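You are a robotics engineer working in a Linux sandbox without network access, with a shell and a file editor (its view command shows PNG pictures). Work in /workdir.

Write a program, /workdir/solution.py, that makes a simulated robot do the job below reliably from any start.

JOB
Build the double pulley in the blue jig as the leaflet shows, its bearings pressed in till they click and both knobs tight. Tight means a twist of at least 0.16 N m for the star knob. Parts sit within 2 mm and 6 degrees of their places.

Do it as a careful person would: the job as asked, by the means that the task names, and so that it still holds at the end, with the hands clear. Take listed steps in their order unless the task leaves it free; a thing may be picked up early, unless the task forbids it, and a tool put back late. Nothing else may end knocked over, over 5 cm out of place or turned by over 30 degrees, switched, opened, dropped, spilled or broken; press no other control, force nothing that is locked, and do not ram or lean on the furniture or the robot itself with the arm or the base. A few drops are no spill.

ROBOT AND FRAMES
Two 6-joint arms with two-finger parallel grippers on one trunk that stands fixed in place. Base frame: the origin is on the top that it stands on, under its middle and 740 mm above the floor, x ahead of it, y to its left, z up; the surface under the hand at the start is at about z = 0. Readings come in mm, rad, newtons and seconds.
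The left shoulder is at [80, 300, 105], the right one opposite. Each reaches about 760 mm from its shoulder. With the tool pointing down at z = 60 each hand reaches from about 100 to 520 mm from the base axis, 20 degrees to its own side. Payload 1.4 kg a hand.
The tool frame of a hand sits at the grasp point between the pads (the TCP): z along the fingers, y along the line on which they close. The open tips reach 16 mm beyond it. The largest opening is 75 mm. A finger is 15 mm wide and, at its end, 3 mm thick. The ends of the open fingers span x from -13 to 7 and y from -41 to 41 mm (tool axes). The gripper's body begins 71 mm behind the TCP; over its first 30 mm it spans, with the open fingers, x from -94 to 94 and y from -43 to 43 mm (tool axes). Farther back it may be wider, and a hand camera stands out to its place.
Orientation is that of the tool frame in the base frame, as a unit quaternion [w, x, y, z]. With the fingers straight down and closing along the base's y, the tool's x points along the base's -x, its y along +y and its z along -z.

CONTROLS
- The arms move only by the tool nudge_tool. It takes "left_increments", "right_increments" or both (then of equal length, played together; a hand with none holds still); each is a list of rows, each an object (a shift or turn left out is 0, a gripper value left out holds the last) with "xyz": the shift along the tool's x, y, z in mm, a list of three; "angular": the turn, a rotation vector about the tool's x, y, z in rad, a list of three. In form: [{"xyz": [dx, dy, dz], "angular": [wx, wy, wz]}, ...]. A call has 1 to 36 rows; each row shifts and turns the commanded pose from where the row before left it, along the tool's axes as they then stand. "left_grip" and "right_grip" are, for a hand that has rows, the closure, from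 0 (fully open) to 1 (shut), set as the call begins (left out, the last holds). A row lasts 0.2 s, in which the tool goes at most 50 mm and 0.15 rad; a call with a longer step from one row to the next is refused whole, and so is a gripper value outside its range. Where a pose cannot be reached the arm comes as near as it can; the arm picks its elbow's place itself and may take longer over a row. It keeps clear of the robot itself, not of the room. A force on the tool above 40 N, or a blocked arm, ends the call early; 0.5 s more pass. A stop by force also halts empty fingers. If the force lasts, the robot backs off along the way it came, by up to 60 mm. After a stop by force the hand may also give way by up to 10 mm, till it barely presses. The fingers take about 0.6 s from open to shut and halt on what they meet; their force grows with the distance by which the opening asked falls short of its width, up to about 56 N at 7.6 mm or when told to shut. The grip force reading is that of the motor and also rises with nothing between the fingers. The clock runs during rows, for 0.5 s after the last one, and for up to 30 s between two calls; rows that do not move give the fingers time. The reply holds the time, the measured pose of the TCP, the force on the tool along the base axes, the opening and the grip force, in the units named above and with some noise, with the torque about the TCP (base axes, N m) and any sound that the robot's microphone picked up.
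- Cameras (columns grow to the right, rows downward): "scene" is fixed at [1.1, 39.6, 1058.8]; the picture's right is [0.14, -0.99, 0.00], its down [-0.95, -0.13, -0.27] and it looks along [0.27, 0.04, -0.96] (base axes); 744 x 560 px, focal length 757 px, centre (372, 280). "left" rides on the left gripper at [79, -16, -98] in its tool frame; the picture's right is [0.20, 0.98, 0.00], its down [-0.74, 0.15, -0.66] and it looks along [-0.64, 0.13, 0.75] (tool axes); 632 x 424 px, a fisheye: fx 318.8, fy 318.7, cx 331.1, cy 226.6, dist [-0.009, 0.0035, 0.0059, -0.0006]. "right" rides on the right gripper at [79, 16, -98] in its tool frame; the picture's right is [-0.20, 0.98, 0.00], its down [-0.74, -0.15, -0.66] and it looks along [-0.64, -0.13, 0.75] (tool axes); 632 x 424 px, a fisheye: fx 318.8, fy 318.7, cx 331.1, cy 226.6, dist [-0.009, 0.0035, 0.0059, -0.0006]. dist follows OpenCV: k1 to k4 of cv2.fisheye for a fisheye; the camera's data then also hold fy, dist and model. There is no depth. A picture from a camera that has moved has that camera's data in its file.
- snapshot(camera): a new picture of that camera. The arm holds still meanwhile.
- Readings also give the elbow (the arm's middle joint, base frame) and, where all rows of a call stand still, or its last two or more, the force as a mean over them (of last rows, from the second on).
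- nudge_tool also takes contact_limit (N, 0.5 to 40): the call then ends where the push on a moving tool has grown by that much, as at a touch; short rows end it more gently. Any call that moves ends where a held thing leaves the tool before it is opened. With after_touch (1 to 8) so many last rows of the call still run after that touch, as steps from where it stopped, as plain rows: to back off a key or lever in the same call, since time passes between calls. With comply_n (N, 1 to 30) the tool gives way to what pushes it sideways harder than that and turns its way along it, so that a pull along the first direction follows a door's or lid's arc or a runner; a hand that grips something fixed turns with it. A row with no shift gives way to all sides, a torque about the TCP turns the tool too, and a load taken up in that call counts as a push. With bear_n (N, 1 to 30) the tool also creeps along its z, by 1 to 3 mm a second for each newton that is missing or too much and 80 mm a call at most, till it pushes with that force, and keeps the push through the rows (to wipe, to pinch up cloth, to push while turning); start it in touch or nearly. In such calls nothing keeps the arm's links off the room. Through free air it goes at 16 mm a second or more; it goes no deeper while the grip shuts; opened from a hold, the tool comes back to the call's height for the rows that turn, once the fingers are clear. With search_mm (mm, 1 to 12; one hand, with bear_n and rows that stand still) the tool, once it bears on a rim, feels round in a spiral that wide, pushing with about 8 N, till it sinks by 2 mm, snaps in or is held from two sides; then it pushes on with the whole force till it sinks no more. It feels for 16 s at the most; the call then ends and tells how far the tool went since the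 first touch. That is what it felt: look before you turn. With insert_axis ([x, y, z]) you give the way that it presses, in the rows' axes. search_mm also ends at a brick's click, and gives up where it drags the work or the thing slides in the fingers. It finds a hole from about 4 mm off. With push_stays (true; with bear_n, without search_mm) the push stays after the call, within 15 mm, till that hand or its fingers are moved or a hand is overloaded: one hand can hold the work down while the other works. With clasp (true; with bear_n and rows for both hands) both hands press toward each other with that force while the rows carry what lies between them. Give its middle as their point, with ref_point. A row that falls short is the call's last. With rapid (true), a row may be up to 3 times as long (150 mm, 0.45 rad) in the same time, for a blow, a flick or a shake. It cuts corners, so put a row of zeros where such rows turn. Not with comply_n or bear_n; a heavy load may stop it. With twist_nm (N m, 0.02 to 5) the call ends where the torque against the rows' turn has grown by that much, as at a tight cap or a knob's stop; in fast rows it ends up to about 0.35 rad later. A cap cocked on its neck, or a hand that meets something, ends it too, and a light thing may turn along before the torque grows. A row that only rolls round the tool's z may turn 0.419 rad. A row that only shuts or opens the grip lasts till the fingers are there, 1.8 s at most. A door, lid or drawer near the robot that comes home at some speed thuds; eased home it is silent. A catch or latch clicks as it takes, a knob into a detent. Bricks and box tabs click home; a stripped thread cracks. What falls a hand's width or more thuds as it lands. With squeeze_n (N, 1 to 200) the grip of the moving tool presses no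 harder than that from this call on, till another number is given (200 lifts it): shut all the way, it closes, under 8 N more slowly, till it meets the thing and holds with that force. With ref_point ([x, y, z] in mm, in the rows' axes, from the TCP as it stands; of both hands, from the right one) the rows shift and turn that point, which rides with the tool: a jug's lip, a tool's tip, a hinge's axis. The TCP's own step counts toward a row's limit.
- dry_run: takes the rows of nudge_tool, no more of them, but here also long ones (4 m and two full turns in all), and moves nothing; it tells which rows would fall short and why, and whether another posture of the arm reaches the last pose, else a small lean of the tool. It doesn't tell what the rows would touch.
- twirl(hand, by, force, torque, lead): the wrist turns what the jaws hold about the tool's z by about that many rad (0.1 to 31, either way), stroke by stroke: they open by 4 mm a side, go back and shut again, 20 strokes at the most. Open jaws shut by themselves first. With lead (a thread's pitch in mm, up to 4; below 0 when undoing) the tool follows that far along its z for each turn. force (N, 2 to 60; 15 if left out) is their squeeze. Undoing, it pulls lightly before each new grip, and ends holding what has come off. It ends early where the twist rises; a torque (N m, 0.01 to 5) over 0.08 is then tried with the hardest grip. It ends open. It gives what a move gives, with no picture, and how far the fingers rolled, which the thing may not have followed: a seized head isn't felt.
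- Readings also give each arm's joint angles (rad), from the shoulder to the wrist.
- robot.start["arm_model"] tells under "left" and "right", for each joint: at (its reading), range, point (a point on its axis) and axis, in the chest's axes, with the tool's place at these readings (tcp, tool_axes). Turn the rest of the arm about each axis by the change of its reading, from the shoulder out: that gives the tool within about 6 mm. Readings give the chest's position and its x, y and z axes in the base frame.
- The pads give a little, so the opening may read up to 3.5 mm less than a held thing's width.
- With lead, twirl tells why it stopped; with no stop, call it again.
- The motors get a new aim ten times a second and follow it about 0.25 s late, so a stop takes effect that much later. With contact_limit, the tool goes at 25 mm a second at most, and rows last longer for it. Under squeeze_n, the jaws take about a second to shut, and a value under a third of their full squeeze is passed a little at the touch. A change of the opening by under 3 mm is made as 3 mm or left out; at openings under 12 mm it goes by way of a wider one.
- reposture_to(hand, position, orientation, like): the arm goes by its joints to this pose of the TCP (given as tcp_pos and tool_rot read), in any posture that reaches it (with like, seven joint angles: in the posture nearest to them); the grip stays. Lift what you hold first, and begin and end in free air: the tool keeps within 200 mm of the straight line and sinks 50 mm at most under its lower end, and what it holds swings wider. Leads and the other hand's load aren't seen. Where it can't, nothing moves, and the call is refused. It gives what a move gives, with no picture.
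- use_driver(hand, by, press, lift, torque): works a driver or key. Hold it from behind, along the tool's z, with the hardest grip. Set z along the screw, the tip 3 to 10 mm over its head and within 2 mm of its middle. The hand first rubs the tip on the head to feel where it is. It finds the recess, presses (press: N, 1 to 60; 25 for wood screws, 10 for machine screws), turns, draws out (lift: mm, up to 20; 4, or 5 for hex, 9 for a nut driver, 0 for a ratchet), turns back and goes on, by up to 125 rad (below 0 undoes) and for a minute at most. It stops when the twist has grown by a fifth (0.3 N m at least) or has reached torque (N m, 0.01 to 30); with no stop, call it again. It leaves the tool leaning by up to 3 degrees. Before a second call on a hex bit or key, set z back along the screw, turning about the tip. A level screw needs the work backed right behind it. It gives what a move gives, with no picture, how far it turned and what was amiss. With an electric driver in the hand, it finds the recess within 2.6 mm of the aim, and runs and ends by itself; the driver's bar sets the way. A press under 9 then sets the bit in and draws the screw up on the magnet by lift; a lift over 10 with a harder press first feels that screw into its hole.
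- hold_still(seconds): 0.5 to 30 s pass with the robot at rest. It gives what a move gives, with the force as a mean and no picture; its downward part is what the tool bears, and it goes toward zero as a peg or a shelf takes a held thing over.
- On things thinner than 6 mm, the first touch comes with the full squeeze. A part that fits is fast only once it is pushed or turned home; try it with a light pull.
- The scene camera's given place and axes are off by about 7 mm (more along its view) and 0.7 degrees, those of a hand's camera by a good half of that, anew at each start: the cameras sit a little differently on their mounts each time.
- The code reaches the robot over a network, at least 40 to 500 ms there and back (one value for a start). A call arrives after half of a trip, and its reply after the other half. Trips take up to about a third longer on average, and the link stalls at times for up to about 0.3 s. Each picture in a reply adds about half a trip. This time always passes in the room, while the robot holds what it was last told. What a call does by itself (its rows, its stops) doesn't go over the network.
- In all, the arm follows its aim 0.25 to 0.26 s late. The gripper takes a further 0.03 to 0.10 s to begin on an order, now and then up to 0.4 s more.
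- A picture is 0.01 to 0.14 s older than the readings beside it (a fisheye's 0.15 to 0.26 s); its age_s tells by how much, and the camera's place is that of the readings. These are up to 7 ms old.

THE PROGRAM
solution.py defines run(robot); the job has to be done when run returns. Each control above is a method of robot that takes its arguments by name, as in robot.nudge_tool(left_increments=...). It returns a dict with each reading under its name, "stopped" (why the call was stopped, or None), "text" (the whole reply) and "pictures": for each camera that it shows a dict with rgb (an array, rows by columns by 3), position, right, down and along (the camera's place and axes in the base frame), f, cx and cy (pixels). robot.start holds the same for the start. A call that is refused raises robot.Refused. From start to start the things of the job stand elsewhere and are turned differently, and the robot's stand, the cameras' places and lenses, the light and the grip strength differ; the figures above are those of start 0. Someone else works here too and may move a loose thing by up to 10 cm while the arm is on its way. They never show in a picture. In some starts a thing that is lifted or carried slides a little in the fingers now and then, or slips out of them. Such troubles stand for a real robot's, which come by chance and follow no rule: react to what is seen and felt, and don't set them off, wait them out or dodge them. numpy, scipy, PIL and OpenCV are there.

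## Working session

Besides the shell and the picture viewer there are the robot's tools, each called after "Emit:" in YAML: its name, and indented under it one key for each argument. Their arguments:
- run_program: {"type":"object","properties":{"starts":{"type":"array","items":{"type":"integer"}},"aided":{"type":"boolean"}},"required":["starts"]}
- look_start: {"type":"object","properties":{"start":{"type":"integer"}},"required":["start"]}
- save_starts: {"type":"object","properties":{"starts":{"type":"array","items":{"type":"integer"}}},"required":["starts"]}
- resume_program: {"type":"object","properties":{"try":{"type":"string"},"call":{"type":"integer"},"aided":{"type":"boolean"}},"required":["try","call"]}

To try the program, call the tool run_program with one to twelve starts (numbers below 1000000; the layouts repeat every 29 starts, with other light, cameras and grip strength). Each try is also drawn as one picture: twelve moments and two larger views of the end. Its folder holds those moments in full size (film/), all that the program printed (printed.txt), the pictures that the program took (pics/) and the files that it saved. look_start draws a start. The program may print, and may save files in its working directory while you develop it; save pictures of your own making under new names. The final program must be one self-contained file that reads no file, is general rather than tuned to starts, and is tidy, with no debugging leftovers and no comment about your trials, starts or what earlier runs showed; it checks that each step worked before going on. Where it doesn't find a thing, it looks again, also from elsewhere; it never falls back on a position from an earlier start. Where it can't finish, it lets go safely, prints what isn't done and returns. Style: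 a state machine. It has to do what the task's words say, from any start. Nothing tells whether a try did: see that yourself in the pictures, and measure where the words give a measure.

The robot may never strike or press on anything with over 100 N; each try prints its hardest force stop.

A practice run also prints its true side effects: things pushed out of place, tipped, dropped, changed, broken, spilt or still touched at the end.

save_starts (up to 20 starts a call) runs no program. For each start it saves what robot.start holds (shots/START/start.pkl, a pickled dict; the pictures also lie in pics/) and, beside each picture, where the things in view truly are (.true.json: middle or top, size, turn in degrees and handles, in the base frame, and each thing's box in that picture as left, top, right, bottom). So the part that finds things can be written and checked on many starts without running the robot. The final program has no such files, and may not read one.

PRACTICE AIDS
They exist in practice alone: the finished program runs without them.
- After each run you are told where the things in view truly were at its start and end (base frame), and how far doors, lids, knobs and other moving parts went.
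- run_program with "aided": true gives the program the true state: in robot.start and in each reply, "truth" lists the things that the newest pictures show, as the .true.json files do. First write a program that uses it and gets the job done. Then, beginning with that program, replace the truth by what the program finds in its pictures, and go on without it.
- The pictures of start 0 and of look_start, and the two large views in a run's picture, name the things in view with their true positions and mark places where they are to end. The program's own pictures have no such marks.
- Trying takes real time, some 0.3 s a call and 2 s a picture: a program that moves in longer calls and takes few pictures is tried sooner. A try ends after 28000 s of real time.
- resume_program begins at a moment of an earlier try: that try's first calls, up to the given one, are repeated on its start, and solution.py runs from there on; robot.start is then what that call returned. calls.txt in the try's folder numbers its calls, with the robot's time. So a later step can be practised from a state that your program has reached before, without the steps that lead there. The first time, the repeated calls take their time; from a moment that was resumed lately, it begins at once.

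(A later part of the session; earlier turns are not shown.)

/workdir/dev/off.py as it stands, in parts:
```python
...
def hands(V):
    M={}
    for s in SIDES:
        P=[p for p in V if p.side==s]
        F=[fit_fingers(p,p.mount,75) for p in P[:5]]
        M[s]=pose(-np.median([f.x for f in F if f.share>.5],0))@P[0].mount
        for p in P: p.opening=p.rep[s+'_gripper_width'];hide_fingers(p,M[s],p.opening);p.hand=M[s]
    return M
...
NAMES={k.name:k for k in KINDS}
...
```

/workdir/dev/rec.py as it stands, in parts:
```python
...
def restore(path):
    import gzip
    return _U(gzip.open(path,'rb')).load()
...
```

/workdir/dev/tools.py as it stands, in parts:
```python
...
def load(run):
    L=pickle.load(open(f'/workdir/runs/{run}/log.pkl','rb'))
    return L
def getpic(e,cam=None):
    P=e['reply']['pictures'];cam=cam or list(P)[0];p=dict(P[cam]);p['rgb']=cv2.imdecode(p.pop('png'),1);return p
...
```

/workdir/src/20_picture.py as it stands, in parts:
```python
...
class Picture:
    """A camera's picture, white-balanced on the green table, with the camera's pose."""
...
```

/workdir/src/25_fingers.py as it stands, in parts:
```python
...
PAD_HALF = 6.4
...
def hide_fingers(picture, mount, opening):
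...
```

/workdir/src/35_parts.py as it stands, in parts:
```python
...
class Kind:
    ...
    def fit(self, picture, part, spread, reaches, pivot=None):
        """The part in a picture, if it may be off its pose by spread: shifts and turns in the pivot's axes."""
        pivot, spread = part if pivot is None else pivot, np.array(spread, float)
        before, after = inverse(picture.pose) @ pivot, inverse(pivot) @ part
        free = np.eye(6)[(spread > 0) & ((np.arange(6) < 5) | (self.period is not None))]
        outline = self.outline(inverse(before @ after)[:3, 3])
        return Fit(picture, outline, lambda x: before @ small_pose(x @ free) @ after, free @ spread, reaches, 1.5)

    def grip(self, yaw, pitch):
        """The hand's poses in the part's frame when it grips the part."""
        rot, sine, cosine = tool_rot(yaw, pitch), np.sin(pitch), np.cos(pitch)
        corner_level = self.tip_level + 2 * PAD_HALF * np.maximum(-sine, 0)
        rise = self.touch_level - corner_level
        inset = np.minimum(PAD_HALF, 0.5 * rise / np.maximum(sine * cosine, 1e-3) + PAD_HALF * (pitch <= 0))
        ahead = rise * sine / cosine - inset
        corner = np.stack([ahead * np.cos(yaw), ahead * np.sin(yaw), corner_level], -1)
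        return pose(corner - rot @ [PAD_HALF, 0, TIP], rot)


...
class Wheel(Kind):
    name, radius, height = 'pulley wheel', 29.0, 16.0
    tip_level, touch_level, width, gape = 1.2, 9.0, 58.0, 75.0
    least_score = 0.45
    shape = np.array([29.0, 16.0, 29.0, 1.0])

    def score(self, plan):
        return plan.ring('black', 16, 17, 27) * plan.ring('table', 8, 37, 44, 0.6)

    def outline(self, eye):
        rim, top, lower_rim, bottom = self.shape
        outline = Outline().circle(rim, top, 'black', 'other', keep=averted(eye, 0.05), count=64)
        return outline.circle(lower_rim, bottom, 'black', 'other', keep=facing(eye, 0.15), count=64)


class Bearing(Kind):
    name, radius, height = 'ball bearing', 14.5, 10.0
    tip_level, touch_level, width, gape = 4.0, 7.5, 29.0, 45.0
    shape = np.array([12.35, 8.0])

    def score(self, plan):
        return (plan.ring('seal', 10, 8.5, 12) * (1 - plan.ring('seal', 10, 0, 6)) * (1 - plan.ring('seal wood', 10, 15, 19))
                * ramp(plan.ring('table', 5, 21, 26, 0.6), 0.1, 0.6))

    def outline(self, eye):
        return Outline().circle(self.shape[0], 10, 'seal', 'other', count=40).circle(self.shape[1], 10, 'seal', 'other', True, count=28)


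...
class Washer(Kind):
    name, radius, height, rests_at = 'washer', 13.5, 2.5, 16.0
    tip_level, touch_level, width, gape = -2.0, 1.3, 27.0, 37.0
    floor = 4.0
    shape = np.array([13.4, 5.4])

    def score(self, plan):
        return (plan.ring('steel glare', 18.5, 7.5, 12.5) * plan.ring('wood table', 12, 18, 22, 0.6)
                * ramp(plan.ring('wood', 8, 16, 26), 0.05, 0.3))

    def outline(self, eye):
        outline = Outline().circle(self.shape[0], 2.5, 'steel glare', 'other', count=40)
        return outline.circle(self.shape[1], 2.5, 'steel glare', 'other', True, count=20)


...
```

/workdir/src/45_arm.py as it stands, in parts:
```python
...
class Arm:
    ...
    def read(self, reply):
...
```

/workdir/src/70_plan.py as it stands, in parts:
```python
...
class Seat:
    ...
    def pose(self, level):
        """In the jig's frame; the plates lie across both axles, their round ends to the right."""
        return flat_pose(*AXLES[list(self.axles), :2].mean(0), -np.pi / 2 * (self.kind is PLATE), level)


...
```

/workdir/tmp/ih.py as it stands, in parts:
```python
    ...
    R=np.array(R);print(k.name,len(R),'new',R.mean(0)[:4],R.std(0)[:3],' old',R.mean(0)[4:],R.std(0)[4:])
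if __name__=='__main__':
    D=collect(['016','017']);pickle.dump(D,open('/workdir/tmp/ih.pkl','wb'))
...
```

```bash
cd /workdir && cat dev/rec.py dev/sol.py dev/off.py dev/tools.py tmp/m4.py tmp/show.py tmp/al.py tmp/feas.py; ls runs runs/017* | head -60
```

```text
# development only: records every call
import pickle as _pk, time as _tm, traceback as _tb, os as _os
class Recorder:
    def __init__(s,robot,n=0):
        s._r=robot;s.Refused=robot.Refused;s.start=robot.start;s.log=[];s.notes=open('notes.txt','w');s.n=n;s.truth=None;s.t0=_tm.time();s.t=0
        s._add('start',{},robot.start)
    def __reduce__(s): return (int,())
    def _add(s,name,kw,r):
        r2={k:v for k,v in r.items() if k!='pictures'};r2['pictures']={}
        for c,p in r['pictures'].items():
            r2['pictures'][c]={k:v for k,v in p.items() if k!='rgb'};r2['pictures'][c]['png']=cv2.imencode('.jpg',p['rgb'],[cv2.IMWRITE_JPEG_QUALITY,97,cv2.IMWRITE_JPEG_SAMPLING_FACTOR,cv2.IMWRITE_JPEG_SAMPLING_FACTOR_444])[1]
        s.t=r.get('t',s.t)
        if r.get('truth'): s.truth=r['truth']
        s.log.append(dict(n=s.n,name=name,kw=kw,reply=r2,tags={}))
    def tag(s,**kw): s.log[-1]['tags'].update(kw)
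    def note(s,*a):
        with np.printoptions(precision=2,suppress=True,linewidth=200): print(f'[{s.n} {s.t:.0f}s {_tm.time()-s.t0:.0f}]',*[round(float(x),2) if isinstance(x,(float,np.floating)) else x for x in a],file=s.notes,flush=True)
    def __getattr__(s,name):
        f=getattr(s._r,name)
        def call(**kw):
            s.n+=1
            try: r=f(**kw)
            except s.Refused as e: s.note('REFUSED',name,e);raise
            s._add(name,kw,r)
            extra=[l for l in r['text'].split('\n') if not l.startswith(('t:','left_','right_','chest','taken')) and 'joints allow' not in l]
            if extra: s.note('  robot:',name,' | '.join(extra).split('; the commanded')[0].replace('the force on the tool changed by as much as was asked','contact'))
            return r
        return call
    def save(s): _pk.dump(s.log,open('log.pkl','wb'))
REC=None
def note(*a):
    if REC: REC.note(*a)
def tag(**kw):
    if REC: REC.tag(**kw)
def watchdog(seconds):
    import threading,os,signal
    def late(*a): raise KeyboardInterrupt('watchdog')
    try: signal.signal(signal.SIGALRM,late);signal.alarm(int(seconds))
    except Exception: pass
    t=threading.Timer(seconds+60,lambda:os._exit(3));t.daemon=True;t.start()
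class _P(_pk.Pickler):
    def persistent_id(s,o):
        if isinstance(o,Kind): return 'kind:'+o.name
        if isinstance(o,type) and globals().get(o.__name__) is o: return 'class:'+o.__name__
        if o is REC: return 'robot:'
class _U(_pk.Unpickler):
    def persistent_load(s,i):
        k,n=i.split(':');return {x.name:x for x in KINDS}[n] if k=='kind' else globals()[n] if k=='class' else REC
def checkpoint(job,label):
    import gzip
    if REC:
        with gzip.open(f'ck_{REC.n}.pkl','wb',1) as f: _P(f).dump(job)
        note('CHECKPOINT',label)
def restore(path):
    import gzip
    return _U(gzip.open(path,'rb')).load()
def truths(*names,near=None):
    T=[t for t in ((REC.truth or []) if REC else []) if t['name'] in names]
    if near is not None: T=sorted(T,key=lambda t:norm(np.subtract(t['centre'],near)))[:1]
    return ' '.join('<%d,%d z%d-%d y%d t%d>'%(*t['centre'][:2],*t['foot_top_z'],t['yaw'],t['tilt']) for t in T)
def align_note(arm,seat,jig,level,known):
    if not (REC and REC.truth): return
    at=(jig@seat.pose(level))[:3,3]
    P=sorted([t for t in REC.truth if t['name']==seat.kind.name],key=lambda t:norm(np.subtract(t['centre'],at)*[1,1,3]))
    B=sorted([t for t in REC.truth if t['name']==BOLT.name],key=lambda t:norm(np.subtract(t['centre'],at)[:2]))[:len(seat.axles)]
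    if P and len(B)==len(seat.axles) and seat.kind is not BOLT:
        d=np.subtract(P[0]['centre'],np.mean([b['centre'] for b in B],0))-known;h=arm.hand[:3,:2]*[[1],[1],[0]]
        note('ALIGN',seat.kind.name.split()[-1],*(d@(h/norm(h.T))),np.mean(P[0]['foot_top_z'])-seat.kind.height/2-level-known[2],float(np.arccos(-arm.hand[2,2])))
exec(open('/workdir/dev/off.py').read());exec(open('/workdir/dev/rec.py').read())
def note(*a): print(*a)
exec(open('/workdir/dev/tools.py').read())
exec(src())
def note(*a): pass
def tag(**k): pass
def readpose(r,side):
    w,x,y,z=r[side+'_tool_rot'];return pose(r[side+'_tcp_pos'],Rotation.from_quat([x,y,z,w]).as_matrix())
def views(run):
    L=load(run);st=L[0]['reply'];out=[];last=st;prev=st
    mount={s:inverse(readpose(st,s))@Picture(getpic(L[0],s)).pose for s in SIDES}
    for e in L[1:]:
        if e['name']!='snapshot': last=e['reply'];continue
        s=e['kw']['camera']
        if s=='scene': continue
        p=Picture(getpic(e));p.side=s;p.tags=e['tags'];p.n=e['n'];p.rep=last;p.read=p.pose.copy();p.mount=mount[s];p.truth=e['reply'].get('truth')
        p.joints=backward(s,p.pose@inverse(mount[s]));out.append(p)
    return out,st
def drawfit(p,f,s=1,box=None):
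    o=cv2.resize(np.clip(p.rgb()*150,0,255).astype(np.uint8),None,fx=s,fy=s,interpolation=cv2.INTER_CUBIC)
    px=p.project_local(apply(f.local,f.outline.points))
    for u,g in zip(px,f.good): cv2.circle(o,tuple(int(a) for a in ((u+.5)*s-.5)*16),16,(255,255,0) if g else (255,0,255),-1,cv2.LINE_AA,4)
    if box:
        c=px.mean(0);h=int(max(np.ptp(px,axis=0))/2+box)*s;c=(c*s).astype(int);o=cv2.copyMakeBorder(o,h,h,h,h,0)
        c=np.clip(c,0,[o.shape[1]-2*h,o.shape[0]-2*h]);o=o[c[1]:c[1]+2*h,c[0]:c[0]+2*h]
    return o
def hands(V):
    M={}
    for s in SIDES:
        P=[p for p in V if p.side==s]
        F=[fit_fingers(p,p.mount,75) for p in P[:5]]
        M[s]=pose(-np.median([f.x for f in F if f.share>.5],0))@P[0].mount
        for p in P: p.opening=p.rep[s+'_gripper_width'];hide_fingers(p,M[s],p.opening);p.hand=M[s]
    return M
RUNS=('005_start4','005_start10','005_start13','005_start20')
def calibrated(run,only=None):
    V,st=views(run);M=hands(V);jig=None;models={}
    for s in SIDES:
        m=models[s]=ArmModel(s,M[s]);prev=None;play=np.zeros(2)
        P=[p for p in V if p.side==s]
        for p in P:
            if prev is not None:
                d=(p.joints-prev)[[0,5]];play=np.clip(play+d/.002,-1,1)
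            prev=p.joints;p.play=play.copy();p.fit=None
            if p.tags['what'] in('survey','jig'):
                p.fit=f=find_jig(p)
                if f:
                    if jig is None: jig=flat_pose(*f.pose[:2,3],yaw_of(f.pose))
                    m.learn(p,apply(jig,JIG_CORNERS),apply(f.local,JIG_CORNERS))
        for p in P: p.pose=m.hand(p.joints,p.play)@m.mount
    return V,st,jig,models
def cached(run):
    import os
    f=f'/workdir/tmp/cal_{run}.pkl'
    if not os.path.exists(f): pickle.dump(calibrated(run),open(f,'wb'))
    return pickle.load(open(f,'rb'))
def shapefit(items,make,g0,free,spread=None,reach=3,gap=2,rounds=3):
    """items: (picture, local); make(g,eye)->Outline; free: per-item 6-vector prior spreads (0 = fixed)"""
    g=np.array(g0,float);X=np.zeros((len(items),6));idx=np.nonzero(free)[0];fr=np.array(free,float)[idx];n=len(g)
    eyes=[inverse(l)[:3,3] for p,l in items]
    for it in range(rounds):
        E=[find_edges(p,p.rgb(),p.open_view(),make(g,e),l@small_pose(x),reach,gap) for (p,l),e,x in zip(items,eyes,X)]
        def one(k,g,x):
            (p,l),(e,nn,ok,_)=items[k],E[k];xx=np.zeros(6);xx[idx]=x
            return np.r_[((p.project_local(apply(l@small_pose(xx),make(g,eyes[k]).points))-e)*nn).sum(1)[ok],.3*x/fr]
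        for _ in range(3):
            H=np.zeros((n,n));b=np.zeros(n);S=[];R=[]
            for k in range(len(items)):
                x=X[k,idx];r=one(k,g,x);w=1/(1+(r/.5)**2);R.append(r)
                A=np.stack([(one(k,g+d,x)-r)/1e-4 for d in np.eye(n)*1e-4],1)
                if len(idx):
                    B=np.stack([(one(k,g,x+d)-r)/1e-4 for d in np.eye(len(idx))*1e-4],1);Q=np.linalg.inv(B.T@(B*w[:,None]));C=A.T@(B*w[:,None])
                    H-=C@Q@C.T;b-=C@Q@B.T@(w*r);S.append((Q,C,B.T@(w*r)))
                H+=A.T@(A*w[:,None]);b+=A.T@(w*r)
            pr=(.3/np.array(spread if spread is not None else [5]*n))**2
            d=-np.linalg.solve(H+np.diag(pr),b+pr*(g-g0));g=g+d
            for k,(Q,C,c) in enumerate(S): X[k,idx]-=Q@(c+C.T@d)
    R=np.concatenate(R)
    return g,np.sqrt(np.diag(np.linalg.inv(H+np.diag(pr))))*.3,X,(len(R),np.median(np.abs(R)).round(2))
NAMES={k.name:k for k in KINDS}
def truth_of(V,st):
    T={}
    for t in list(st.get('truth') or [])+[t for p in V for t in (p.truth or [])]:
        if t['name'] in NAMES: T[(t['name'],round(t['centre'][0]/8),round(t['centre'][1]/8))]=t
    out=[]
    for t in T.values():
        if not any(o['name']==t['name'] and norm(np.subtract(o['centre'],t['centre']))<10 for o in out): out.append(t)
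    return out
def align(pairs):
    A,B=np.array(pairs).transpose(1,0,2)
    f=lambda x:(A@spin(2,x[2])[:2,:2].T+x[:2]-B).ravel()
    x=least_squares(f,[0,0,0],4);x=least_squares(f,x,8,3.);return flat_pose(x[0],x[1],x[2])
import pickle,numpy as np,cv2,json,glob,sys
np.set_printoptions(suppress=True,precision=2,linewidth=170)
def tile(ims,n,name='tmp/a.png',scale=1):
    H=max(i.shape[0] for i in ims);W=max(i.shape[1] for i in ims)
    ims=[cv2.copyMakeBorder(np.ascontiguousarray(i if i.ndim==3 else np.dstack([i]*3)).astype(np.uint8),0,H-i.shape[0],0,W-i.shape[1],0) for i in ims]
    while len(ims)%n: ims.append(ims[0]*0)
    o=np.vstack([np.hstack(ims[k:k+n]) for k in range(0,len(ims),n)])
    if scale!=1:o=cv2.resize(o,None,fx=scale,fy=scale,interpolation=cv2.INTER_AREA if scale<1 else cv2.INTER_CUBIC)
    cv2.imwrite('/workdir/'+name,o[:,:,::-1])
def shots(run):
    L=pickle.load(open(f'/workdir/runs/{run}/log.pkl','rb'));out=[];last=None
    for e in L:
        if e[0]=='nudge':last=e[-1]
        if e[0]=='snap' and e[1]!='scene': out.append(dict(side=e[1],pic=e[-1]['pictures'][e[1]],rep=last,truth=e[-1].get('truth')))
    return out
def gn(res,x,groups=None,it=12,scale=.3,eps=1e-4):
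    x=np.array(x,float)
    for _ in range(it):
        r=res(x);Jm=np.zeros((len(r),len(x)))
        for j in range(len(x)):
            d=np.zeros(len(x));d[j]=eps;Jm[:,j]=(res(x+d)-r)/eps
        w=1/(1+(r/scale)**2)
        H=Jm.T@(Jm*w[:,None]);x=x-np.linalg.solve(H+1e-9*np.eye(len(x)),Jm.T@(w*r))
    return x,res(x),np.sqrt(np.diag(np.linalg.inv(H+1e-9*np.eye(len(x)))))
def load(run):
    L=pickle.load(open(f'/workdir/runs/{run}/log.pkl','rb'))
    return L
def getpic(e,cam=None):
    P=e['reply']['pictures'];cam=cam or list(P)[0];p=dict(P[cam]);p['rgb']=cv2.imdecode(p.pop('png'),1);return p
def src(*names):
    return ''.join(open(f).read() for f in sorted(glob.glob('/workdir/src/*.py')) if not names or any(n in f for n in names))
def run(robot):
    global REC
    watchdog(2700);robot=REC=Recorder(robot,int(RESUME[1]) if RESUME else 0)
    try:
        job=restore(f'/workdir/runs/{RESUME[0]}/ck_{RESUME[1]}.pkl') if RESUME else Job(robot)
        job.steps=[s for s in job.steps if s and s[0].kind is not KNOB]
        job.MOST_SETBACKS=4
        job.run(job.choose if RESUME else None)
        print('left',[s.name for ss in job.steps for s in ss][:1])
    except BaseException: print(_tb.format_exc()[-300:])
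    robot.save()
exec(open('/workdir/dev/sol.py').read())
def show(items,box=45,s=2):
    ims=[]
    for run,ns in items:
        L={e['n']:e for e in load(run)}
        for n in ns:
            e=L[n];p=Picture(getpic(e));t=e['tags'];o=cv2.resize(p.raw,None,fx=s,fy=s,interpolation=cv2.INTER_CUBIC);c=np.array([300,250])
            if 'fit' in t:
                k=NAMES[t['kind']];ol=k.outline(inverse(t['fit'])[:3,3]);px=p.project_local(apply(t['fit'],ol.points));c=px.mean(0)
                for u in px: cv2.circle(o,tuple(int(a) for a in ((u+.5)*s-.5)*16),14,(255,255,0),-1,cv2.LINE_AA,4)
            h=box*s;c=np.clip((c*s).astype(int),0,[o.shape[1],o.shape[0]]);o=cv2.copyMakeBorder(o,h,h,h,h,0)[c[1]:c[1]+2*h,c[0]:c[0]+2*h].copy()
            cv2.putText(o,str(n),(3,14),0,.5,(255,255,255));ims.append(o)
    return ims
if False:
    tile(show([('008_start7',[57,60,65]),('010_start7',[149,152,198,429,480]),('011_start7',[547,550,573,622,628,646,658])],60,2),5)
def whole(run,n,s=1):
    e={e['n']:e for e in load(run)}[n];p=Picture(getpic(e));t=e['tags'];o=cv2.resize(p.raw,None,fx=s,fy=s,interpolation=cv2.INTER_CUBIC)
    def dots(px,c):
        for u in px: cv2.circle(o,tuple(int(a) for a in ((u+.5)*s-.5)*16),14,c,-1,cv2.LINE_AA,4)
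    if 'jig' in t: dots(p.project_local(apply(t['jig'],jig_outline(inverse(t['jig'])[:3,3],True,False).points)),(255,0,255))
    if 'fit' in t: dots(p.project_local(apply(t['fit'],NAMES[t['kind']].outline(inverse(t['fit'])[:3,3]).points)),(255,255,0))
    cv2.putText(o,f'{run} {n}',(3,14),0,.5,(255,255,255));return o
import glob,sys,re,numpy as np,collections
np.set_printoptions(precision=2,suppress=True)
A=collections.defaultdict(list);F=collections.defaultdict(list);S=collections.defaultdict(list);P=collections.defaultdict(list);G=collections.defaultdict(list);H=collections.defaultdict(list);LK=collections.defaultdict(list)
for f in sorted(sum([glob.glob(f'/workdir/runs/{r}_*/notes.txt') for r in sys.argv[1:]],[])):
    k=None
    for l in open(f):
        w=l.replace('[',' ').replace(']',' ').split()[3:]
        if not w: continue
        if w[0]=='DO': k=[x for x in ('bolt','plate','bush','wheel','bearing','spacer','washer','knob') if x in w][0];first=True;nl=0
        if w[0]=='ALIGN': A[k].append([float(x) for x in w[2:6]])
        if w[0]=='floor': F[k].append([float(w[1]),float(w[2])])
        if w[0]=='gripped': G[k].append(float(w[1]))
        if w[0]=='in': H[k].append(float(w[2]))
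        if w[0]=='look_at': LK[k].append([float(x) for x in w if re.match(r'-?\d',x)][0])
        if w[0]=='SEATED?': S[k].append([float(x) for x in w if re.match(r'-?\d+\.\d*$',x)][:4])
        if w[0]=='peck': P[k].append(w[1]=='(0,' and w[2]=='0)')
for k in G:
    a=np.array(A[k]).reshape(-1,4);f=np.array(F[k]).reshape(-1,2);s=np.array(S[k]).reshape(-1,4)
    print(k,len(a),'align',np.median(a,0)[:3] if len(a) else '',a.std(0)[:3] if len(a) else '','floor',(f.mean(0)[0].round(1),f.std(0)[0].round(1)) if len(f) else '','extra pecks',len(P[k])-sum(P[k]),'grip',min(G[k]),max(G[k]))
    if len(s): print('    seated',np.sort(s[:,0])[:4],'z',s[:,3].min(),s[:,3].max(),'inhand',np.sort(H[k])[:4],'look',np.sort(LK[k])[:5])
exec(open('/workdir/dev/sol.py').read())
def note(*a): pass
import time
def scene(s):
    st=pickle.load(open(f'/workdir/shots/{s}/start.pkl','rb'))
    class R: start=st
    w=Planner(R());T=[]
    for f in glob.glob(f'/workdir/shots/{s}/pics/*.true.json'):
        J=json.load(open(f));J=J if isinstance(J,list) else J['things']
        for t in J:
            if t['name'] in NAMES and not any(o['name']==t['name'] and norm(np.subtract(o['centre'],t['centre']))<5 for o in T): T.append(t)
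    f=find_jig(Picture(st['pictures']['scene']))
    if f is None: return None
    w.room.jig=flat_pose(*f.pose[:2,3],wrap(yaw_of(f.pose),np.pi));w.room.leaflet=w.room.jig@flat_pose(170,0)
    for t in T:
        k=NAMES[t['name']];th=Thing(k,flat_pose(*t['centre'][:2],np.radians(t['yaw']),k.rests_at));th.belief=1;w.room.things.append(th)
    return w
for s in range(29):
    w=scene(s)
    if w is None: print(s,'no jig');continue
    out=[];t0=time.time()
    for seats in leaflet_steps():
        while seats:
            m=w.best_move(seats)
            if m is None: out.append(seats[0].kind.name[-4:]+'?');break
            p=np.arccos(-m.grip[2,2])
            if m.relay or m.cost>1.5: out.append(f"{m.thing.kind.name[-5:]}{m.seat.axles[0]}:{m.arm.side[0]}{'R' if m.relay else ''} {m.cost:.1f} p{p:.1f}")
            w.room.things.remove(m.thing);seats.remove(m.seat);w.room.built.append(Thing(m.seat.kind,w.room.jig@m.seat.pose(m.seat.level)))
    print(s,w.room.jig[:2,3].round(),round(time.time()-t0,1),' | '.join(out))
runs:
003_start0
004_start0
004_start3
004_start8
005_start0
005_start10
005_start13
005_start18
005_start20
005_start4
006_start0
006_start2
006_start7
007_start0
008_start7
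009_start7
010_start7
011_start7
012_start7
013_start7
014_start7
015_start7
016_start41
017_start42
017_start43
017_start44
017_start45
017_start46
017_start47
017_start48
017_start49
017_start50
017_start51
018_start49

runs/017_start42:
calls.txt
ck_122.pkl
ck_149.pkl
ck_178.pkl
ck_213.pkl
ck_245.pkl
ck_286.pkl
ck_327.pkl
ck_356.pkl
ck_384.pkl
ck_409.pkl
ck_41.pkl
ck_415.pkl
ck_443.pkl
ck_70.pkl
ck_98.pkl
film
film.png
log.pkl
notes.txt
pics
printed.txt
solution.py
```

View /workdir/start0/pics/000_scene.png

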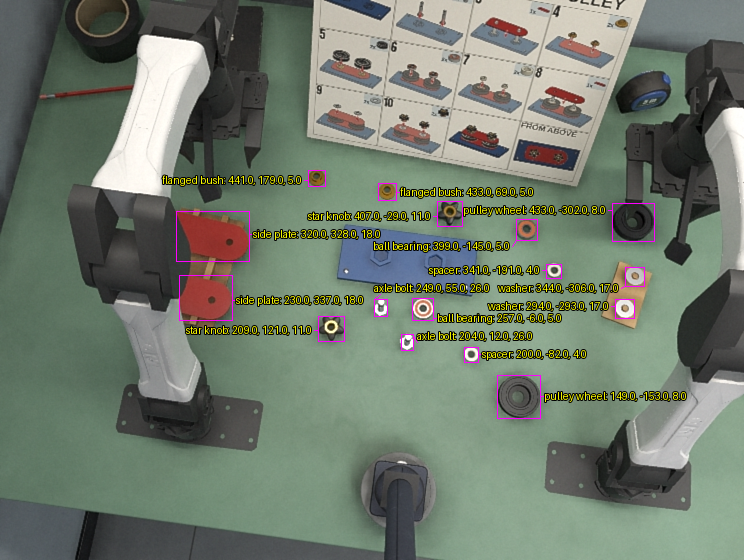

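```bash
cd /workdir && sed -n 1,400p runs/017_start42/notes.txt | cut -c1-190 | head -120; cat runs/017_start42/printed.txt | tail -5
```

```text
[0 0s 0] >> survey
[0 0s 0] fly left [0.   0.08 0.16 0.24]
[1 2s 2] fly right [0.   0.08 0.16 0.24]
[2 4s 3] fly left [0.   0.08 0.16 0.24]
[4 6s 6] fly left [0.   0.08 0.16 0.24]
[6 9s 9] fly left [0.   0.08 0.16 0.24]
[8 12s 14] fly left [0.   0.08 0.16 0.24]
[10 17s 19] fly left [0.   0.08 0.16 0.24]
[12 21s 23] fly left [0.   0.08 0.16 0.24]
[14 25s 28] fly left [1.4  0.48 0.16 9.64]
[16 30s 32] fly left [9.4  9.48 9.56 9.64]
[18 34s 36] fly left [0.   0.08 0.16 9.64]
[20 37s 39] learnt left 937 [0.29 0.29 0.38 0.15 0.36 0.25 0.28 0.28] [-1.22  0.4  -0.97 -0.79  1.39  1.22  0.02  0.    1.02  1.52  0.1   0.04] [-10.07   2.98  -0.15  -0.07  -0.03  -0.24]
[20 37s 40] fly left [0.   0.08 0.16 0.24]
[21 42s 43] fly right [0.   0.08 0.16 0.24]
[23 43s 46] fly right [0.   0.08 0.16 0.24]
[25 46s 49] fly right [0.   0.08 0.16 0.24]
[27 49s 52] fly right [0.   0.08 0.16 0.24]
[29 52s 56] fly right [0.   0.08 0.16 0.24]
[31 56s 60] fly right [0.   0.08 0.16 0.24]
[33 60s 63] fly right [0.   0.08 0.16 0.24]
[35 63s 67] fly right [0.   0.08 0.16 0.24]
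[37 67s 70] fly right [0.   0.08 1.56 9.64]
[39 71s 74] fly right [0.   0.08 0.26 9.64]
[41 74s 78] learnt right 735 [0.37 0.33 0.31 0.55 0.32 0.43 0.58 0.43] [-0.75  0.13 -0.17 -0.84  0.13 -0.16  0.05 -0.01  0.84  1.19  0.1  -0.02] [-14.9    2.25   0.02  -0.32   0.1    0.04]
[41 74s 80] jig [320.66  24.31] -0.01 leaflet 0.87 [496. -28.] 0.07
[41 74s 119] >> choose
[41 74s 119] CHECKPOINT choose
[41 74s 122] DO axle bolt on the left left 0.0 False [135.63 -85.22] pitch 0.0
[41 74s 122] >> approach
[41 74s 122] fly right [0.   0.08 0.16 0.24]
[42 92s 133] fly left [0.   0.08 0.16 9.64]
[44 97s 138] look_at axle bolt 0.91 [-1.75  0.05  0.08]
[44 97s 138] >> grip
[46 99s 141] look_at axle bolt 0.77 [ 0.27 -0.53  0.3 ]
[50 105s 145] floor 1.49 4.34 [-0.1  4.7  8.7]
[53 109s 148] grasp off [0.64 0.99 0.35]
[54 111s 149] gripped 8.4
[55 111s 150] in hand 0.95 [-1.62 -0.07  0.06] [-0.09  0.12 -0.68] [ 2.69 -0.11 33.31] 8.4 <143,-85 z0-51 y-7 t0>
[55 111s 150] >> put_on
[56 113s 153] fly left [0.   0.08 0.16 9.64]
[59 118s 160] in hand 0.95 [-0.06  0.03  0.12] [-0.03  0.06  0.08] [ 2.78 -0.09 33.19] 8.4 <327,65 z25-76 y-31 t0>
[59 118s 160] jig [24 24 24 19] [ 0.78 -0.36 -0.6 ] [-0.01  0.37  0.19]
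[65 125s 169] peck (0, 0) [ 0.05  0.11 -0.72] -6.52 1.98 <328,65 z10-62 y-30 t0>
[66 126s 170] down -0.14 0.86 [-2.3  1.3  0.8]
[69 130s 173] >> check
[70 130s 174] jig [24 24 24 24] [-0.29 -0.34 -0.02] [-0.04  0.32  0.02]
[70 130s 174] SEATED? axle bolt on the left 0.89 [-0.08  0.11 -0.29] <328,65 z10-61 y-30 t0>
[70 130s 174] >> choose
[70 130s 174] CHECKPOINT choose
[70 130s 174] DO axle bolt on the right right 0.04 False [416.55 -12.71] pitch 0.0
[70 130s 174] >> approach
[70 130s 175] fly left [0.   0.08 0.16 0.24]
[71 134s 177] fly right [0.   0.08 0.16 0.24]
[73 138s 181] look_at axle bolt 0.73 [-0.62  1.67 -0.11]
[73 138s 182] >> grip
[75 141s 184] look_at axle bolt 0.66 [ 0.4   0.63 -0.24]
[80 148s 189] floor -2.02 3.6 [5.1 2.  7.7]
[81 150s 190] grasp off [ 0.61 -0.18 -1.01]
[82 151s 192] gripped 8.4
[83 151s 193] in hand 0.55 [ 0.11  0.03 -0.01] [ 0.08 -0.03 -1.96] [-0.17  0.06 33.09] 8.4 <425,-10 z0-52 y164 t1>
[83 151s 193] >> put_on
[84 154s 197] fly right [0.   0.08 0.16 0.24]
[87 158s 204] in hand 0.77 [-0.    0.06 -0.04] [ 0.04 -0.03 -0.16] [-0.18  0.14 33.13] 8.4 <328,-15 z26-78 y-151 t1>
[87 158s 204] jig [17 16 22 17] [ 0.01  0.02 -0.49] [0.   0.87 0.13]
[93 166s 213] peck (0, 0) [-0.37 -0.63 -0.28] -6.66 1.84 <328,-16 z10-62 y-150 t0>
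[94 167s 214] down 0.04 1.04 [0.7 0.7 1.9]
[97 170s 218] >> check
[98 170s 219] jig [16 16 22 21] [-1.59 -0.36 -0.15] [-0.01  0.45  0.27]
[98 170s 219] SEATED? axle bolt on the right 0.93 [-0.   -0.05  0.21] <328,-15 z10-61 y-150 t0>
[98 170s 219] >> choose
[98 170s 219] CHECKPOINT choose
[98 170s 219] DO side plate left 0.55 False [297.53 393.11] pitch 0.1
[98 170s 219] >> approach
[98 170s 220] fly right [0.   0.08 0.16 0.24]
[99 175s 223] fly left [0.   0.08 0.16 0.24]
[101 180s 226] look_at side plate 1.0 [0.4  1.21 0.21]
[101 180s 227] >> grip
[103 182s 229] look_at side plate 0.99 [ 0.93 -0.2  -0.35]
[104 184s 230] grasp off [-0.08  0.25  0.59]
[105 186s 233] gripped 55.3
[106 186s 234] in hand 0.99 [-0.87 -0.08  0.14] [-0.17  0.6   0.23] [ 0.45 -0.08 14.21] 55.3 <300,393 z16-19 y-75 t0>
[106 186s 234] >> put_on
[107 188s 237] fly left [0.   0.08 0.16 0.24]
[110 193s 246] in hand 1.01 [ 0.05 -0.02 -0.11] [-0.04 -0.01 -0.03] [ 0.41 -0.11 14.32] 55.3 <328,25 z69-72 y-90 t0>
[110 193s 246] jig [ 0 13  0  3] [-0.38  0.   -0.26] [-0.04  0.   -0.14]
[111 194s 248] ALIGN plate 0.11 0.08 0.13 0.11
[115 199s 255] peck (0, 0) [-0.08 -0.11  0.37] -8.22 0.29 <327,26 z53-56 y-90 t0>
[118 204s 263] down 0.08 1.08 [-0.5 -0.7 -1.3]
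[121 208s 268] >> check
[122 208s 269] jig [ 0 20 22 22] [-0.98  0.09  0.21] [-0.05  0.18 -0.03]
[122 208s 269] SEATED? side plate 0.8 [-0.69 -0.8  -0.31] <327,26 z16-19 y-90 t0>
[122 208s 269] >> choose
[122 208s 269] CHECKPOINT choose
[122 208s 269] DO flanged bush on the left left 0.0 False [323.18 216.49] pitch 0.0
[122 208s 269] >> approach
[122 208s 270] fly left [0.   0.08 0.16 0.24]
[124 213s 274] look_at flanged bush 0.95 [ 1.2  -0.91 -0.18]
[124 213s 274] >> grip
[126 216s 276] look_at flanged bush 0.82 [ 0.85 -0.3  -0.47]
[130 221s 280] floor -0.06 2.98 [ 3.1 -1.   8.6]
[131 222s 281] grasp off [-0.15 -0.02 -0.5 ]
[132 224s 282] gripped 14.0
[133 224s 283] in hand 0.68 [ 0.02  0.03 -0.14] [ 0.04 -0.05] [ 0.14  0.03 20.56] 14.0 <329,216 z0-9 y-95 t0>
[133 224s 283] >> put_on
[134 226s 286] fly left [0.   0.08 0.16 0.24]
[137 230s 293] in hand 0.53 [ 0.16  0.2  -0.08] [ 0.01 -0.26] [-0.05  0.23 20.64] 14.0 <327,66 z68-78 y-96 t1>
[137 230s 293] jig [24 24 24 18] [ 0.34 -0.91  0.39] [-0.04  0.26 -0.03]
[138 231s 294] ALIGN bush -0.35 -0.28 1.62 0.01
[142 236s 300] peck (0, 0) [-0.35  0.28 -0.62] -8.34 0.16 <328,65 z54-63 y-95 t1>
[145 241s 307] down -1.23 -0.23 [ 0.   0.1 -0.3]
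[148 244s 310] >> check
[149 244s 311] jig [24 24 24 21] [-0.44 -0.34 -0.27] [-0.03  0.35  0.01]
[149 244s 311] SEATED? flanged bush on the left 0.65 [-0.04  0.36 -1.17] <328,65 z19-28 y-96 t0>
[149 244s 311] >> choose
[149 244s 311] CHECKPOINT choose
[149 244s 312] DO flanged bush on the right left 0.6 False [260.24 -55.96] pitch 0.2
[149 244s 312] >> approach
[149 244s 312] fly left [0.   0.08 0.16 0.24]
[151 248s 315] look_at flanged bush 0.95 [-0.91  0.32 -0.12]
Setback: the washer does not show under the hand
done
left []
```

```bash
cd /workdir && cat tmp/ih.py | head -50; python3 - <<'E'
import re
s=open('src/35_parts.py').read()
s=s.replace("inset = np.minimum(PAD_HALF, 0.5 * rise / np.maximum(sine * cosine, 1e-3) + PAD_HALF * (pitch <= 0))","inset = np.where(pitch > 0, np.clip(0.5 * rise / np.maximum(sine * cosine, 1e-3), 0, PAD_HALF), PAD_HALF)")
s=s.replace("shape = np.array([29.0, 16.0, 29.0, 1.0])","shape = np.array([29.1, 14.2, 28.9, 0.0])")
s=s.replace("shape = np.array([12.35, 8.0])","shape = np.array([12.27, 7.95])")
s=s.replace("shape = np.array([13.4, 5.4])","shape = np.array([13.42, 5.5])")
open('src/35_parts.py','w').write(s)
E
cat > tmp/z20.py <<'E'
exec(open('/workdir/dev/sol.py').read())
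import re,collections,os
def note(*a): pass
if not os.path.exists('/workdir/tmp/z20.pkl'):
    D=[]
    for run in ['016_start41']+['017_start%d'%k for k in (42,43,45,46,47)]:
        L=load(run);E={e['n']:e for e in L};last=None;st=L[0]['reply']
        import gzip
        class R: pass
        REC=None
        job=restore(sorted(glob.glob(f'/workdir/runs/{run}/ck_*.pkl'))[0]);M={a.side:a.model.mount for a in job.hands.arms}
        for l in open(f'/workdir/runs/{run}/notes.txt'):
            w=l.replace('[',' ').replace(']',' ').split()
            if len(w)<4: continue
            if w[3]=='DO': pitch=float(w[-1])
            if w[3]=='look_at': last=int(w[0])
            if w[3]=='floor':
                e=E[last];side=e['kw']['camera'];t=e['tags']
                D.append(dict(run=run,n=last,kind=t['kind'],pic=getpic(e),cam=t['cam'],fit=t['fit'],mount=M[side],touch=float(w[4]),lag=float(w[5]),pitch=pitch))
    pickle.dump(D,open('/workdir/tmp/z20.pkl','wb'))
D=pickle.load(open('/workdir/tmp/z20.pkl','rb'))
def pic(d):
    p=Picture(d['pic']);p.pose=d['cam'];hide_fingers(p,d['mount'],NAMES[d['kind']].gape);return p
if __name__=='__main__':
  for k in KINDS:
    R=[]
    for d in D:
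        if d['kind']!=k.name: continue
        p=pic(d);part=p.pose@d['fit'];f=k.fit(p,part,(5,5,5,0,0,.5),(4,3,2,2))
        R.append((d['pitch'],f.pose[2,3]-k.rests_at,d['touch']+part[2,3]-k.rests_at,f.share))
    if R:
        R=np.array(R);R=R[np.argsort(R[:,0])];print(k.name);print(' pitch',R[:,0]);print(' vis  ',R[:,1].round(1));print(' touch',R[:,2].round(1));print(' diff ',(R[:,1]-R[:,2]).round(1),np.median(R[:,1]-R[:,2]).round(1));print(' share',R[:,3])
E
python3 tmp/z20.py
```

```text
exec(open('/workdir/dev/sol.py').read())
def collect(runs):
    out=[]
    for d in sorted(sum([glob.glob(f'/workdir/runs/{r}_start*') for r in runs],[])):
        L=load(d.split('/')[-1]);cks=sorted(glob.glob(d+'/ck_*.pkl'))
        if not cks: continue
        job=restore(cks[-1]);mount={a.side:a.model.mount for a in job.hands.arms}
        B=[t['centre'] for e in L for t in (e['reply'].get('truth') or []) if t['name']=='axle bolt' and t['foot_top_z']==[10,61] and t['tilt']==0]
        if not B: continue
        jy=np.round((np.array(B)[:,1].max()-40-25)/50)*50+25
        for e in L:
            t=e['tags']
            if 'jig' in t and 'fit' in t:
                k=NAMES[t['kind']];p=Picture(getpic(e));side=e['kw']['camera']
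                J=flat_pose(328,jy);p.pose=J@inverse(t['jig']);est=p.pose@t['fit']
                T=sorted([x for x in e['reply']['truth'] if x['name']==k.name],key=lambda x:norm(np.subtract(x['centre'],est[:3,3])*[1,1,3]))
                if not T or norm(np.subtract(T[0]['centre'],est[:3,3])[:2])>9: continue
                x=T[0];true=np.r_[x['centre'][:2],(np.mean(x['foot_top_z'])*2+x['centre'][2])/3-k.height/2]
                held='hand' in t
                if held: hide_fingers(p,mount[side],t['opening'])
                out.append(dict(kind=k.name,p=p,est=est,true=true,hand=p.pose@inverse(mount[side]),held=held,id=(d[-10:],e['n']),tilt=x['tilt']))
    return out
def test(D,k,spread,verbose=False):
    R=[]
    for d in D:
        if d['kind']!=k.name or not d['held']: continue
        part=d['est'];hand=d['hand']
        axes=np.stack([np.cross(hand[:3,1],part[:3,2]),hand[:3,1],part[:3,2]],1)
        pivot=pose(apply(part,k.touch_level*UP),Rotation.from_matrix(axes).as_matrix())
        f=k.fit(d['p'],part,spread,(6,3,2,2),pivot);d['f']=f
        R.append(np.r_[(f.pose[:3,3]-d['true'])@axes,f.share,(d['est'][:3,3]-d['true'])@axes])
        if verbose: print('  ',d['id'],R[-1])
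    R=np.array(R);print(k.name,len(R),'new',R.mean(0)[:4],R.std(0)[:3],' old',R.mean(0)[4:],R.std(0)[4:])
if __name__=='__main__':
    D=collect(['016','017']);pickle.dump(D,open('/workdir/tmp/ih.pkl','wb'))
    for k in KINDS[:-1]: test(D,k,(20,.5,20,.005,.02,.02))
axle bolt
 pitch [0. 0. 0. 0. 0. 0. 0. 0. 0. 0. 0. 0.]
 vis   [-2.1 -1.6  1.3 -2.4 -0.3 -2.4 -1.8  2.   0.4 -1.4 -1.3 -1.9]
 touch [ 0.  -0.2  1.9 -2.4  2.6 -1.7  0.3  2.8  0.4  0.3  2.  -2.7]
 diff  [-2.1 -1.3 -0.5 -0.  -2.9 -0.6 -2.1 -0.8  0.  -1.7 -3.3  0.8] -1.1
 share [0.89 0.77 0.82 0.57 0.91 0.73 0.57 0.84 0.77 0.7  0.97 0.82]
flanged bush
 pitch [0.  0.  0.  0.  0.  0.  0.  0.  0.  0.2 0.2 0.7]
 vis   [-0.9 -1.5 -1.9 -3.1 -1.3 -2.9  1.  -1.7  3.  -0.7 -2.  -0.1]
 touch [ 0.9  0.4 -0.7 -2.8  0.7 -2.5  3.  -1.2  4.6  0.1 -1.9  0.3]
 diff  [-1.8 -1.9 -1.2 -0.3 -2.  -0.4 -2.  -0.5 -1.7 -0.7 -0.1 -0.3] -1.0
 share [0.93 0.85 0.89 0.98 0.89 0.89 0.82 0.95 0.77 0.93 1.   0.93]
pulley wheel
 pitch [0.  0.  0.  0.  0.  0.  0.  0.  0.  0.  0.  0.2]
 vis   [ 1.7 -1.3  1.2 -0.4 -0.1  2.7  0.8  0.6 -0.8  1.5 -1.8 -1.8]
 touch [ 2.3 -3.9  0.4 -2.5 -1.4  3.5 -0.2 -0.6 -4.5  1.7 -4.3 -4.5]
 diff  [-0.6  2.6  0.8  2.2  1.4 -0.8  1.   1.2  3.7 -0.2  2.5  2.7] 1.3
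 share [0.98 0.97 1.   0.98 1.   0.98 1.   1.   1.   1.   1.   1.  ]
ball bearing
 pitch [0.  0.  0.  0.  0.  0.  0.  0.  0.  0.2 0.2 0.2 0.3 0.4 0.4]
 vis   [ 1.1  2.  -3.2  0.7 -1.4 -2.3  1.4 -3.4  1.8 -0.8 -4.3 -0.6  3.9  1.5  4. ]
 touch [ 2.3  3.2 -4.7  1.2 -2.4 -3.1  2.1 -4.7  2.6 -1.5 -5.9 -1.4  7.   4.   7.4]
 diff  [-1.2 -1.1  1.5 -0.4  0.9  0.8 -0.7  1.3 -0.7  0.7  1.7  0.7 -3.1 -2.5 -3.4] -0.4
 share [1.   1.   1.   1.   1.   1.   1.   1.   1.   1.   1.   1.   1.   0.96 1.  ]
spacer
 pitch [0.  0.  0.  0.  0.  0.  0.  0.  0.  0.  0.  0.2]
 vis   [-0.1 -0.3 -0.4 -4.   3.2  0.5  3.2 -0.2  0.9  0.2 -2.2 -3.2]
 touch [ 2.7  0.2 -1.6 -3.   1.4  0.9  3.7  1.   0.1  2.4 -2.1 -3. ]
 diff  [-2.7 -0.6  1.2 -1.1  1.8 -0.4 -0.4 -1.2  0.8 -2.2 -0.2 -0.2] -0.4
 share [0.68 0.84 0.65 0.96 0.74 0.89 0.77 0.79 0.75 0.88 0.9  0.86]
washer
 pitch [0.  0.  0.  0.  0.  0.  0.  0.2 0.2 0.3 0.4 0.4]
 vis   [-0.7 -1.7 -3.1 -2.5 -1.3 -1.7 -0.8 -1.1 -0.1 -0.8 -4.7 -2.4]
 touch [ 1.1  1.  -1.9  0.3  0.2  0.8  0.1  0.7  2.9  0.3 -3.6 -0.9]
 diff  [-1.9 -2.7 -1.2 -2.8 -1.5 -2.6 -0.9 -1.8 -3.  -1.1 -1.  -1.4] -1.7
 share [0.92 0.9  0.92 0.88 0.88 0.9  0.78 0.9  0.9  0.95 0.98 1.  ]
```

```bash
cd /workdir && sed -i "s/d\['touch'\]+part\[2,3\]-k.rests_at/d['touch']/" tmp/z20.py && python3 tmp/z20.py | grep -v share
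```

```text
axle bolt
 pitch [0. 0. 0. 0. 0. 0. 0. 0. 0. 0. 0. 0.]
 vis   [-2.1 -1.6  1.3 -2.4 -0.3 -2.4 -1.8  2.   0.4 -1.4 -1.3 -1.9]
 touch [ 0.4  0.2  1.5 -2.   2.8 -1.3  0.7  2.3  0.3  0.3  2.4 -2.2]
 diff  [-2.4 -1.8 -0.2 -0.4 -3.1 -1.  -2.5 -0.2  0.1 -1.7 -3.7  0.3] -1.4
flanged bush
 pitch [0.  0.  0.  0.  0.  0.  0.  0.  0.  0.2 0.2 0.7]
 vis   [-0.9 -1.5 -1.9 -3.1 -1.3 -2.9  1.  -1.7  3.  -0.7 -2.  -0.1]
 touch [ 1.4  0.9 -0.1 -1.8  1.1 -1.6  2.7 -0.7  4.1  0.4 -1.   0.4]
 diff  [-2.3 -2.5 -1.8 -1.2 -2.3 -1.3 -1.6 -1.  -1.1 -1.1 -0.9 -0.5] -1.3
pulley wheel
 pitch [0.  0.  0.  0.  0.  0.  0.  0.  0.  0.  0.  0.2]
 vis   [ 1.7 -1.3  1.2 -0.4 -0.1  2.7  0.8  0.6 -0.8  1.5 -1.8 -1.8]
 touch [ 2.6 -0.8  1.2 -0.2  0.6  2.9  1.1  0.7 -1.7  2.1 -0.7 -0.6]
 diff  [-1.  -0.5  0.1 -0.1 -0.7 -0.2 -0.3 -0.   0.9 -0.6 -1.1 -1.3] -0.4
ball bearing
 pitch [0.  0.  0.  0.  0.  0.  0.  0.  0.  0.2 0.2 0.2 0.3 0.4 0.4]
 vis   [ 1.1  2.  -3.2  0.7 -1.4 -2.3  1.4 -3.4  1.8 -0.8 -4.3 -0.6  3.9  1.5  4. ]
 touch [ 2.2  2.7 -2.8  1.2 -1.5 -1.8  2.  -2.7  2.1 -0.7 -3.8 -0.7  5.2  2.2  4.8]
 diff  [-1.1 -0.7 -0.4 -0.5  0.1 -0.5 -0.6 -0.7 -0.3 -0.2 -0.5  0.1 -1.4 -0.8 -0.8] -0.5
spacer
 pitch [0.  0.  0.  0.  0.  0.  0.  0.  0.  0.  0.  0.2]
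 vis   [-0.1 -0.3 -0.4 -4.   3.2  0.5  3.2 -0.2  0.9  0.2 -2.2 -3.2]
 touch [ 2.4  0.2 -1.4 -2.5  1.2  0.8  3.2  1.   0.   2.2 -1.7 -2.6]
 diff  [-2.5 -0.6  1.  -1.6  2.  -0.3  0.  -1.2  0.9 -2.  -0.5 -0.7] -0.6
washer
 pitch [0.  0.  0.  0.  0.  0.  0.  0.2 0.2 0.3 0.4 0.4]
 vis   [-0.7 -1.7 -3.1 -2.5 -1.3 -1.7 -0.8 -1.1 -0.1 -0.8 -4.7 -2.4]
 touch [ 1.3  1.4 -1.3  1.   0.4  1.2  0.3  0.9  2.6  0.5 -1.6  0.1]
 diff  [-2.  -3.1 -1.8 -3.5 -1.7 -2.9 -1.1 -2.  -2.6 -1.3 -3.  -2.5] -2.3
```

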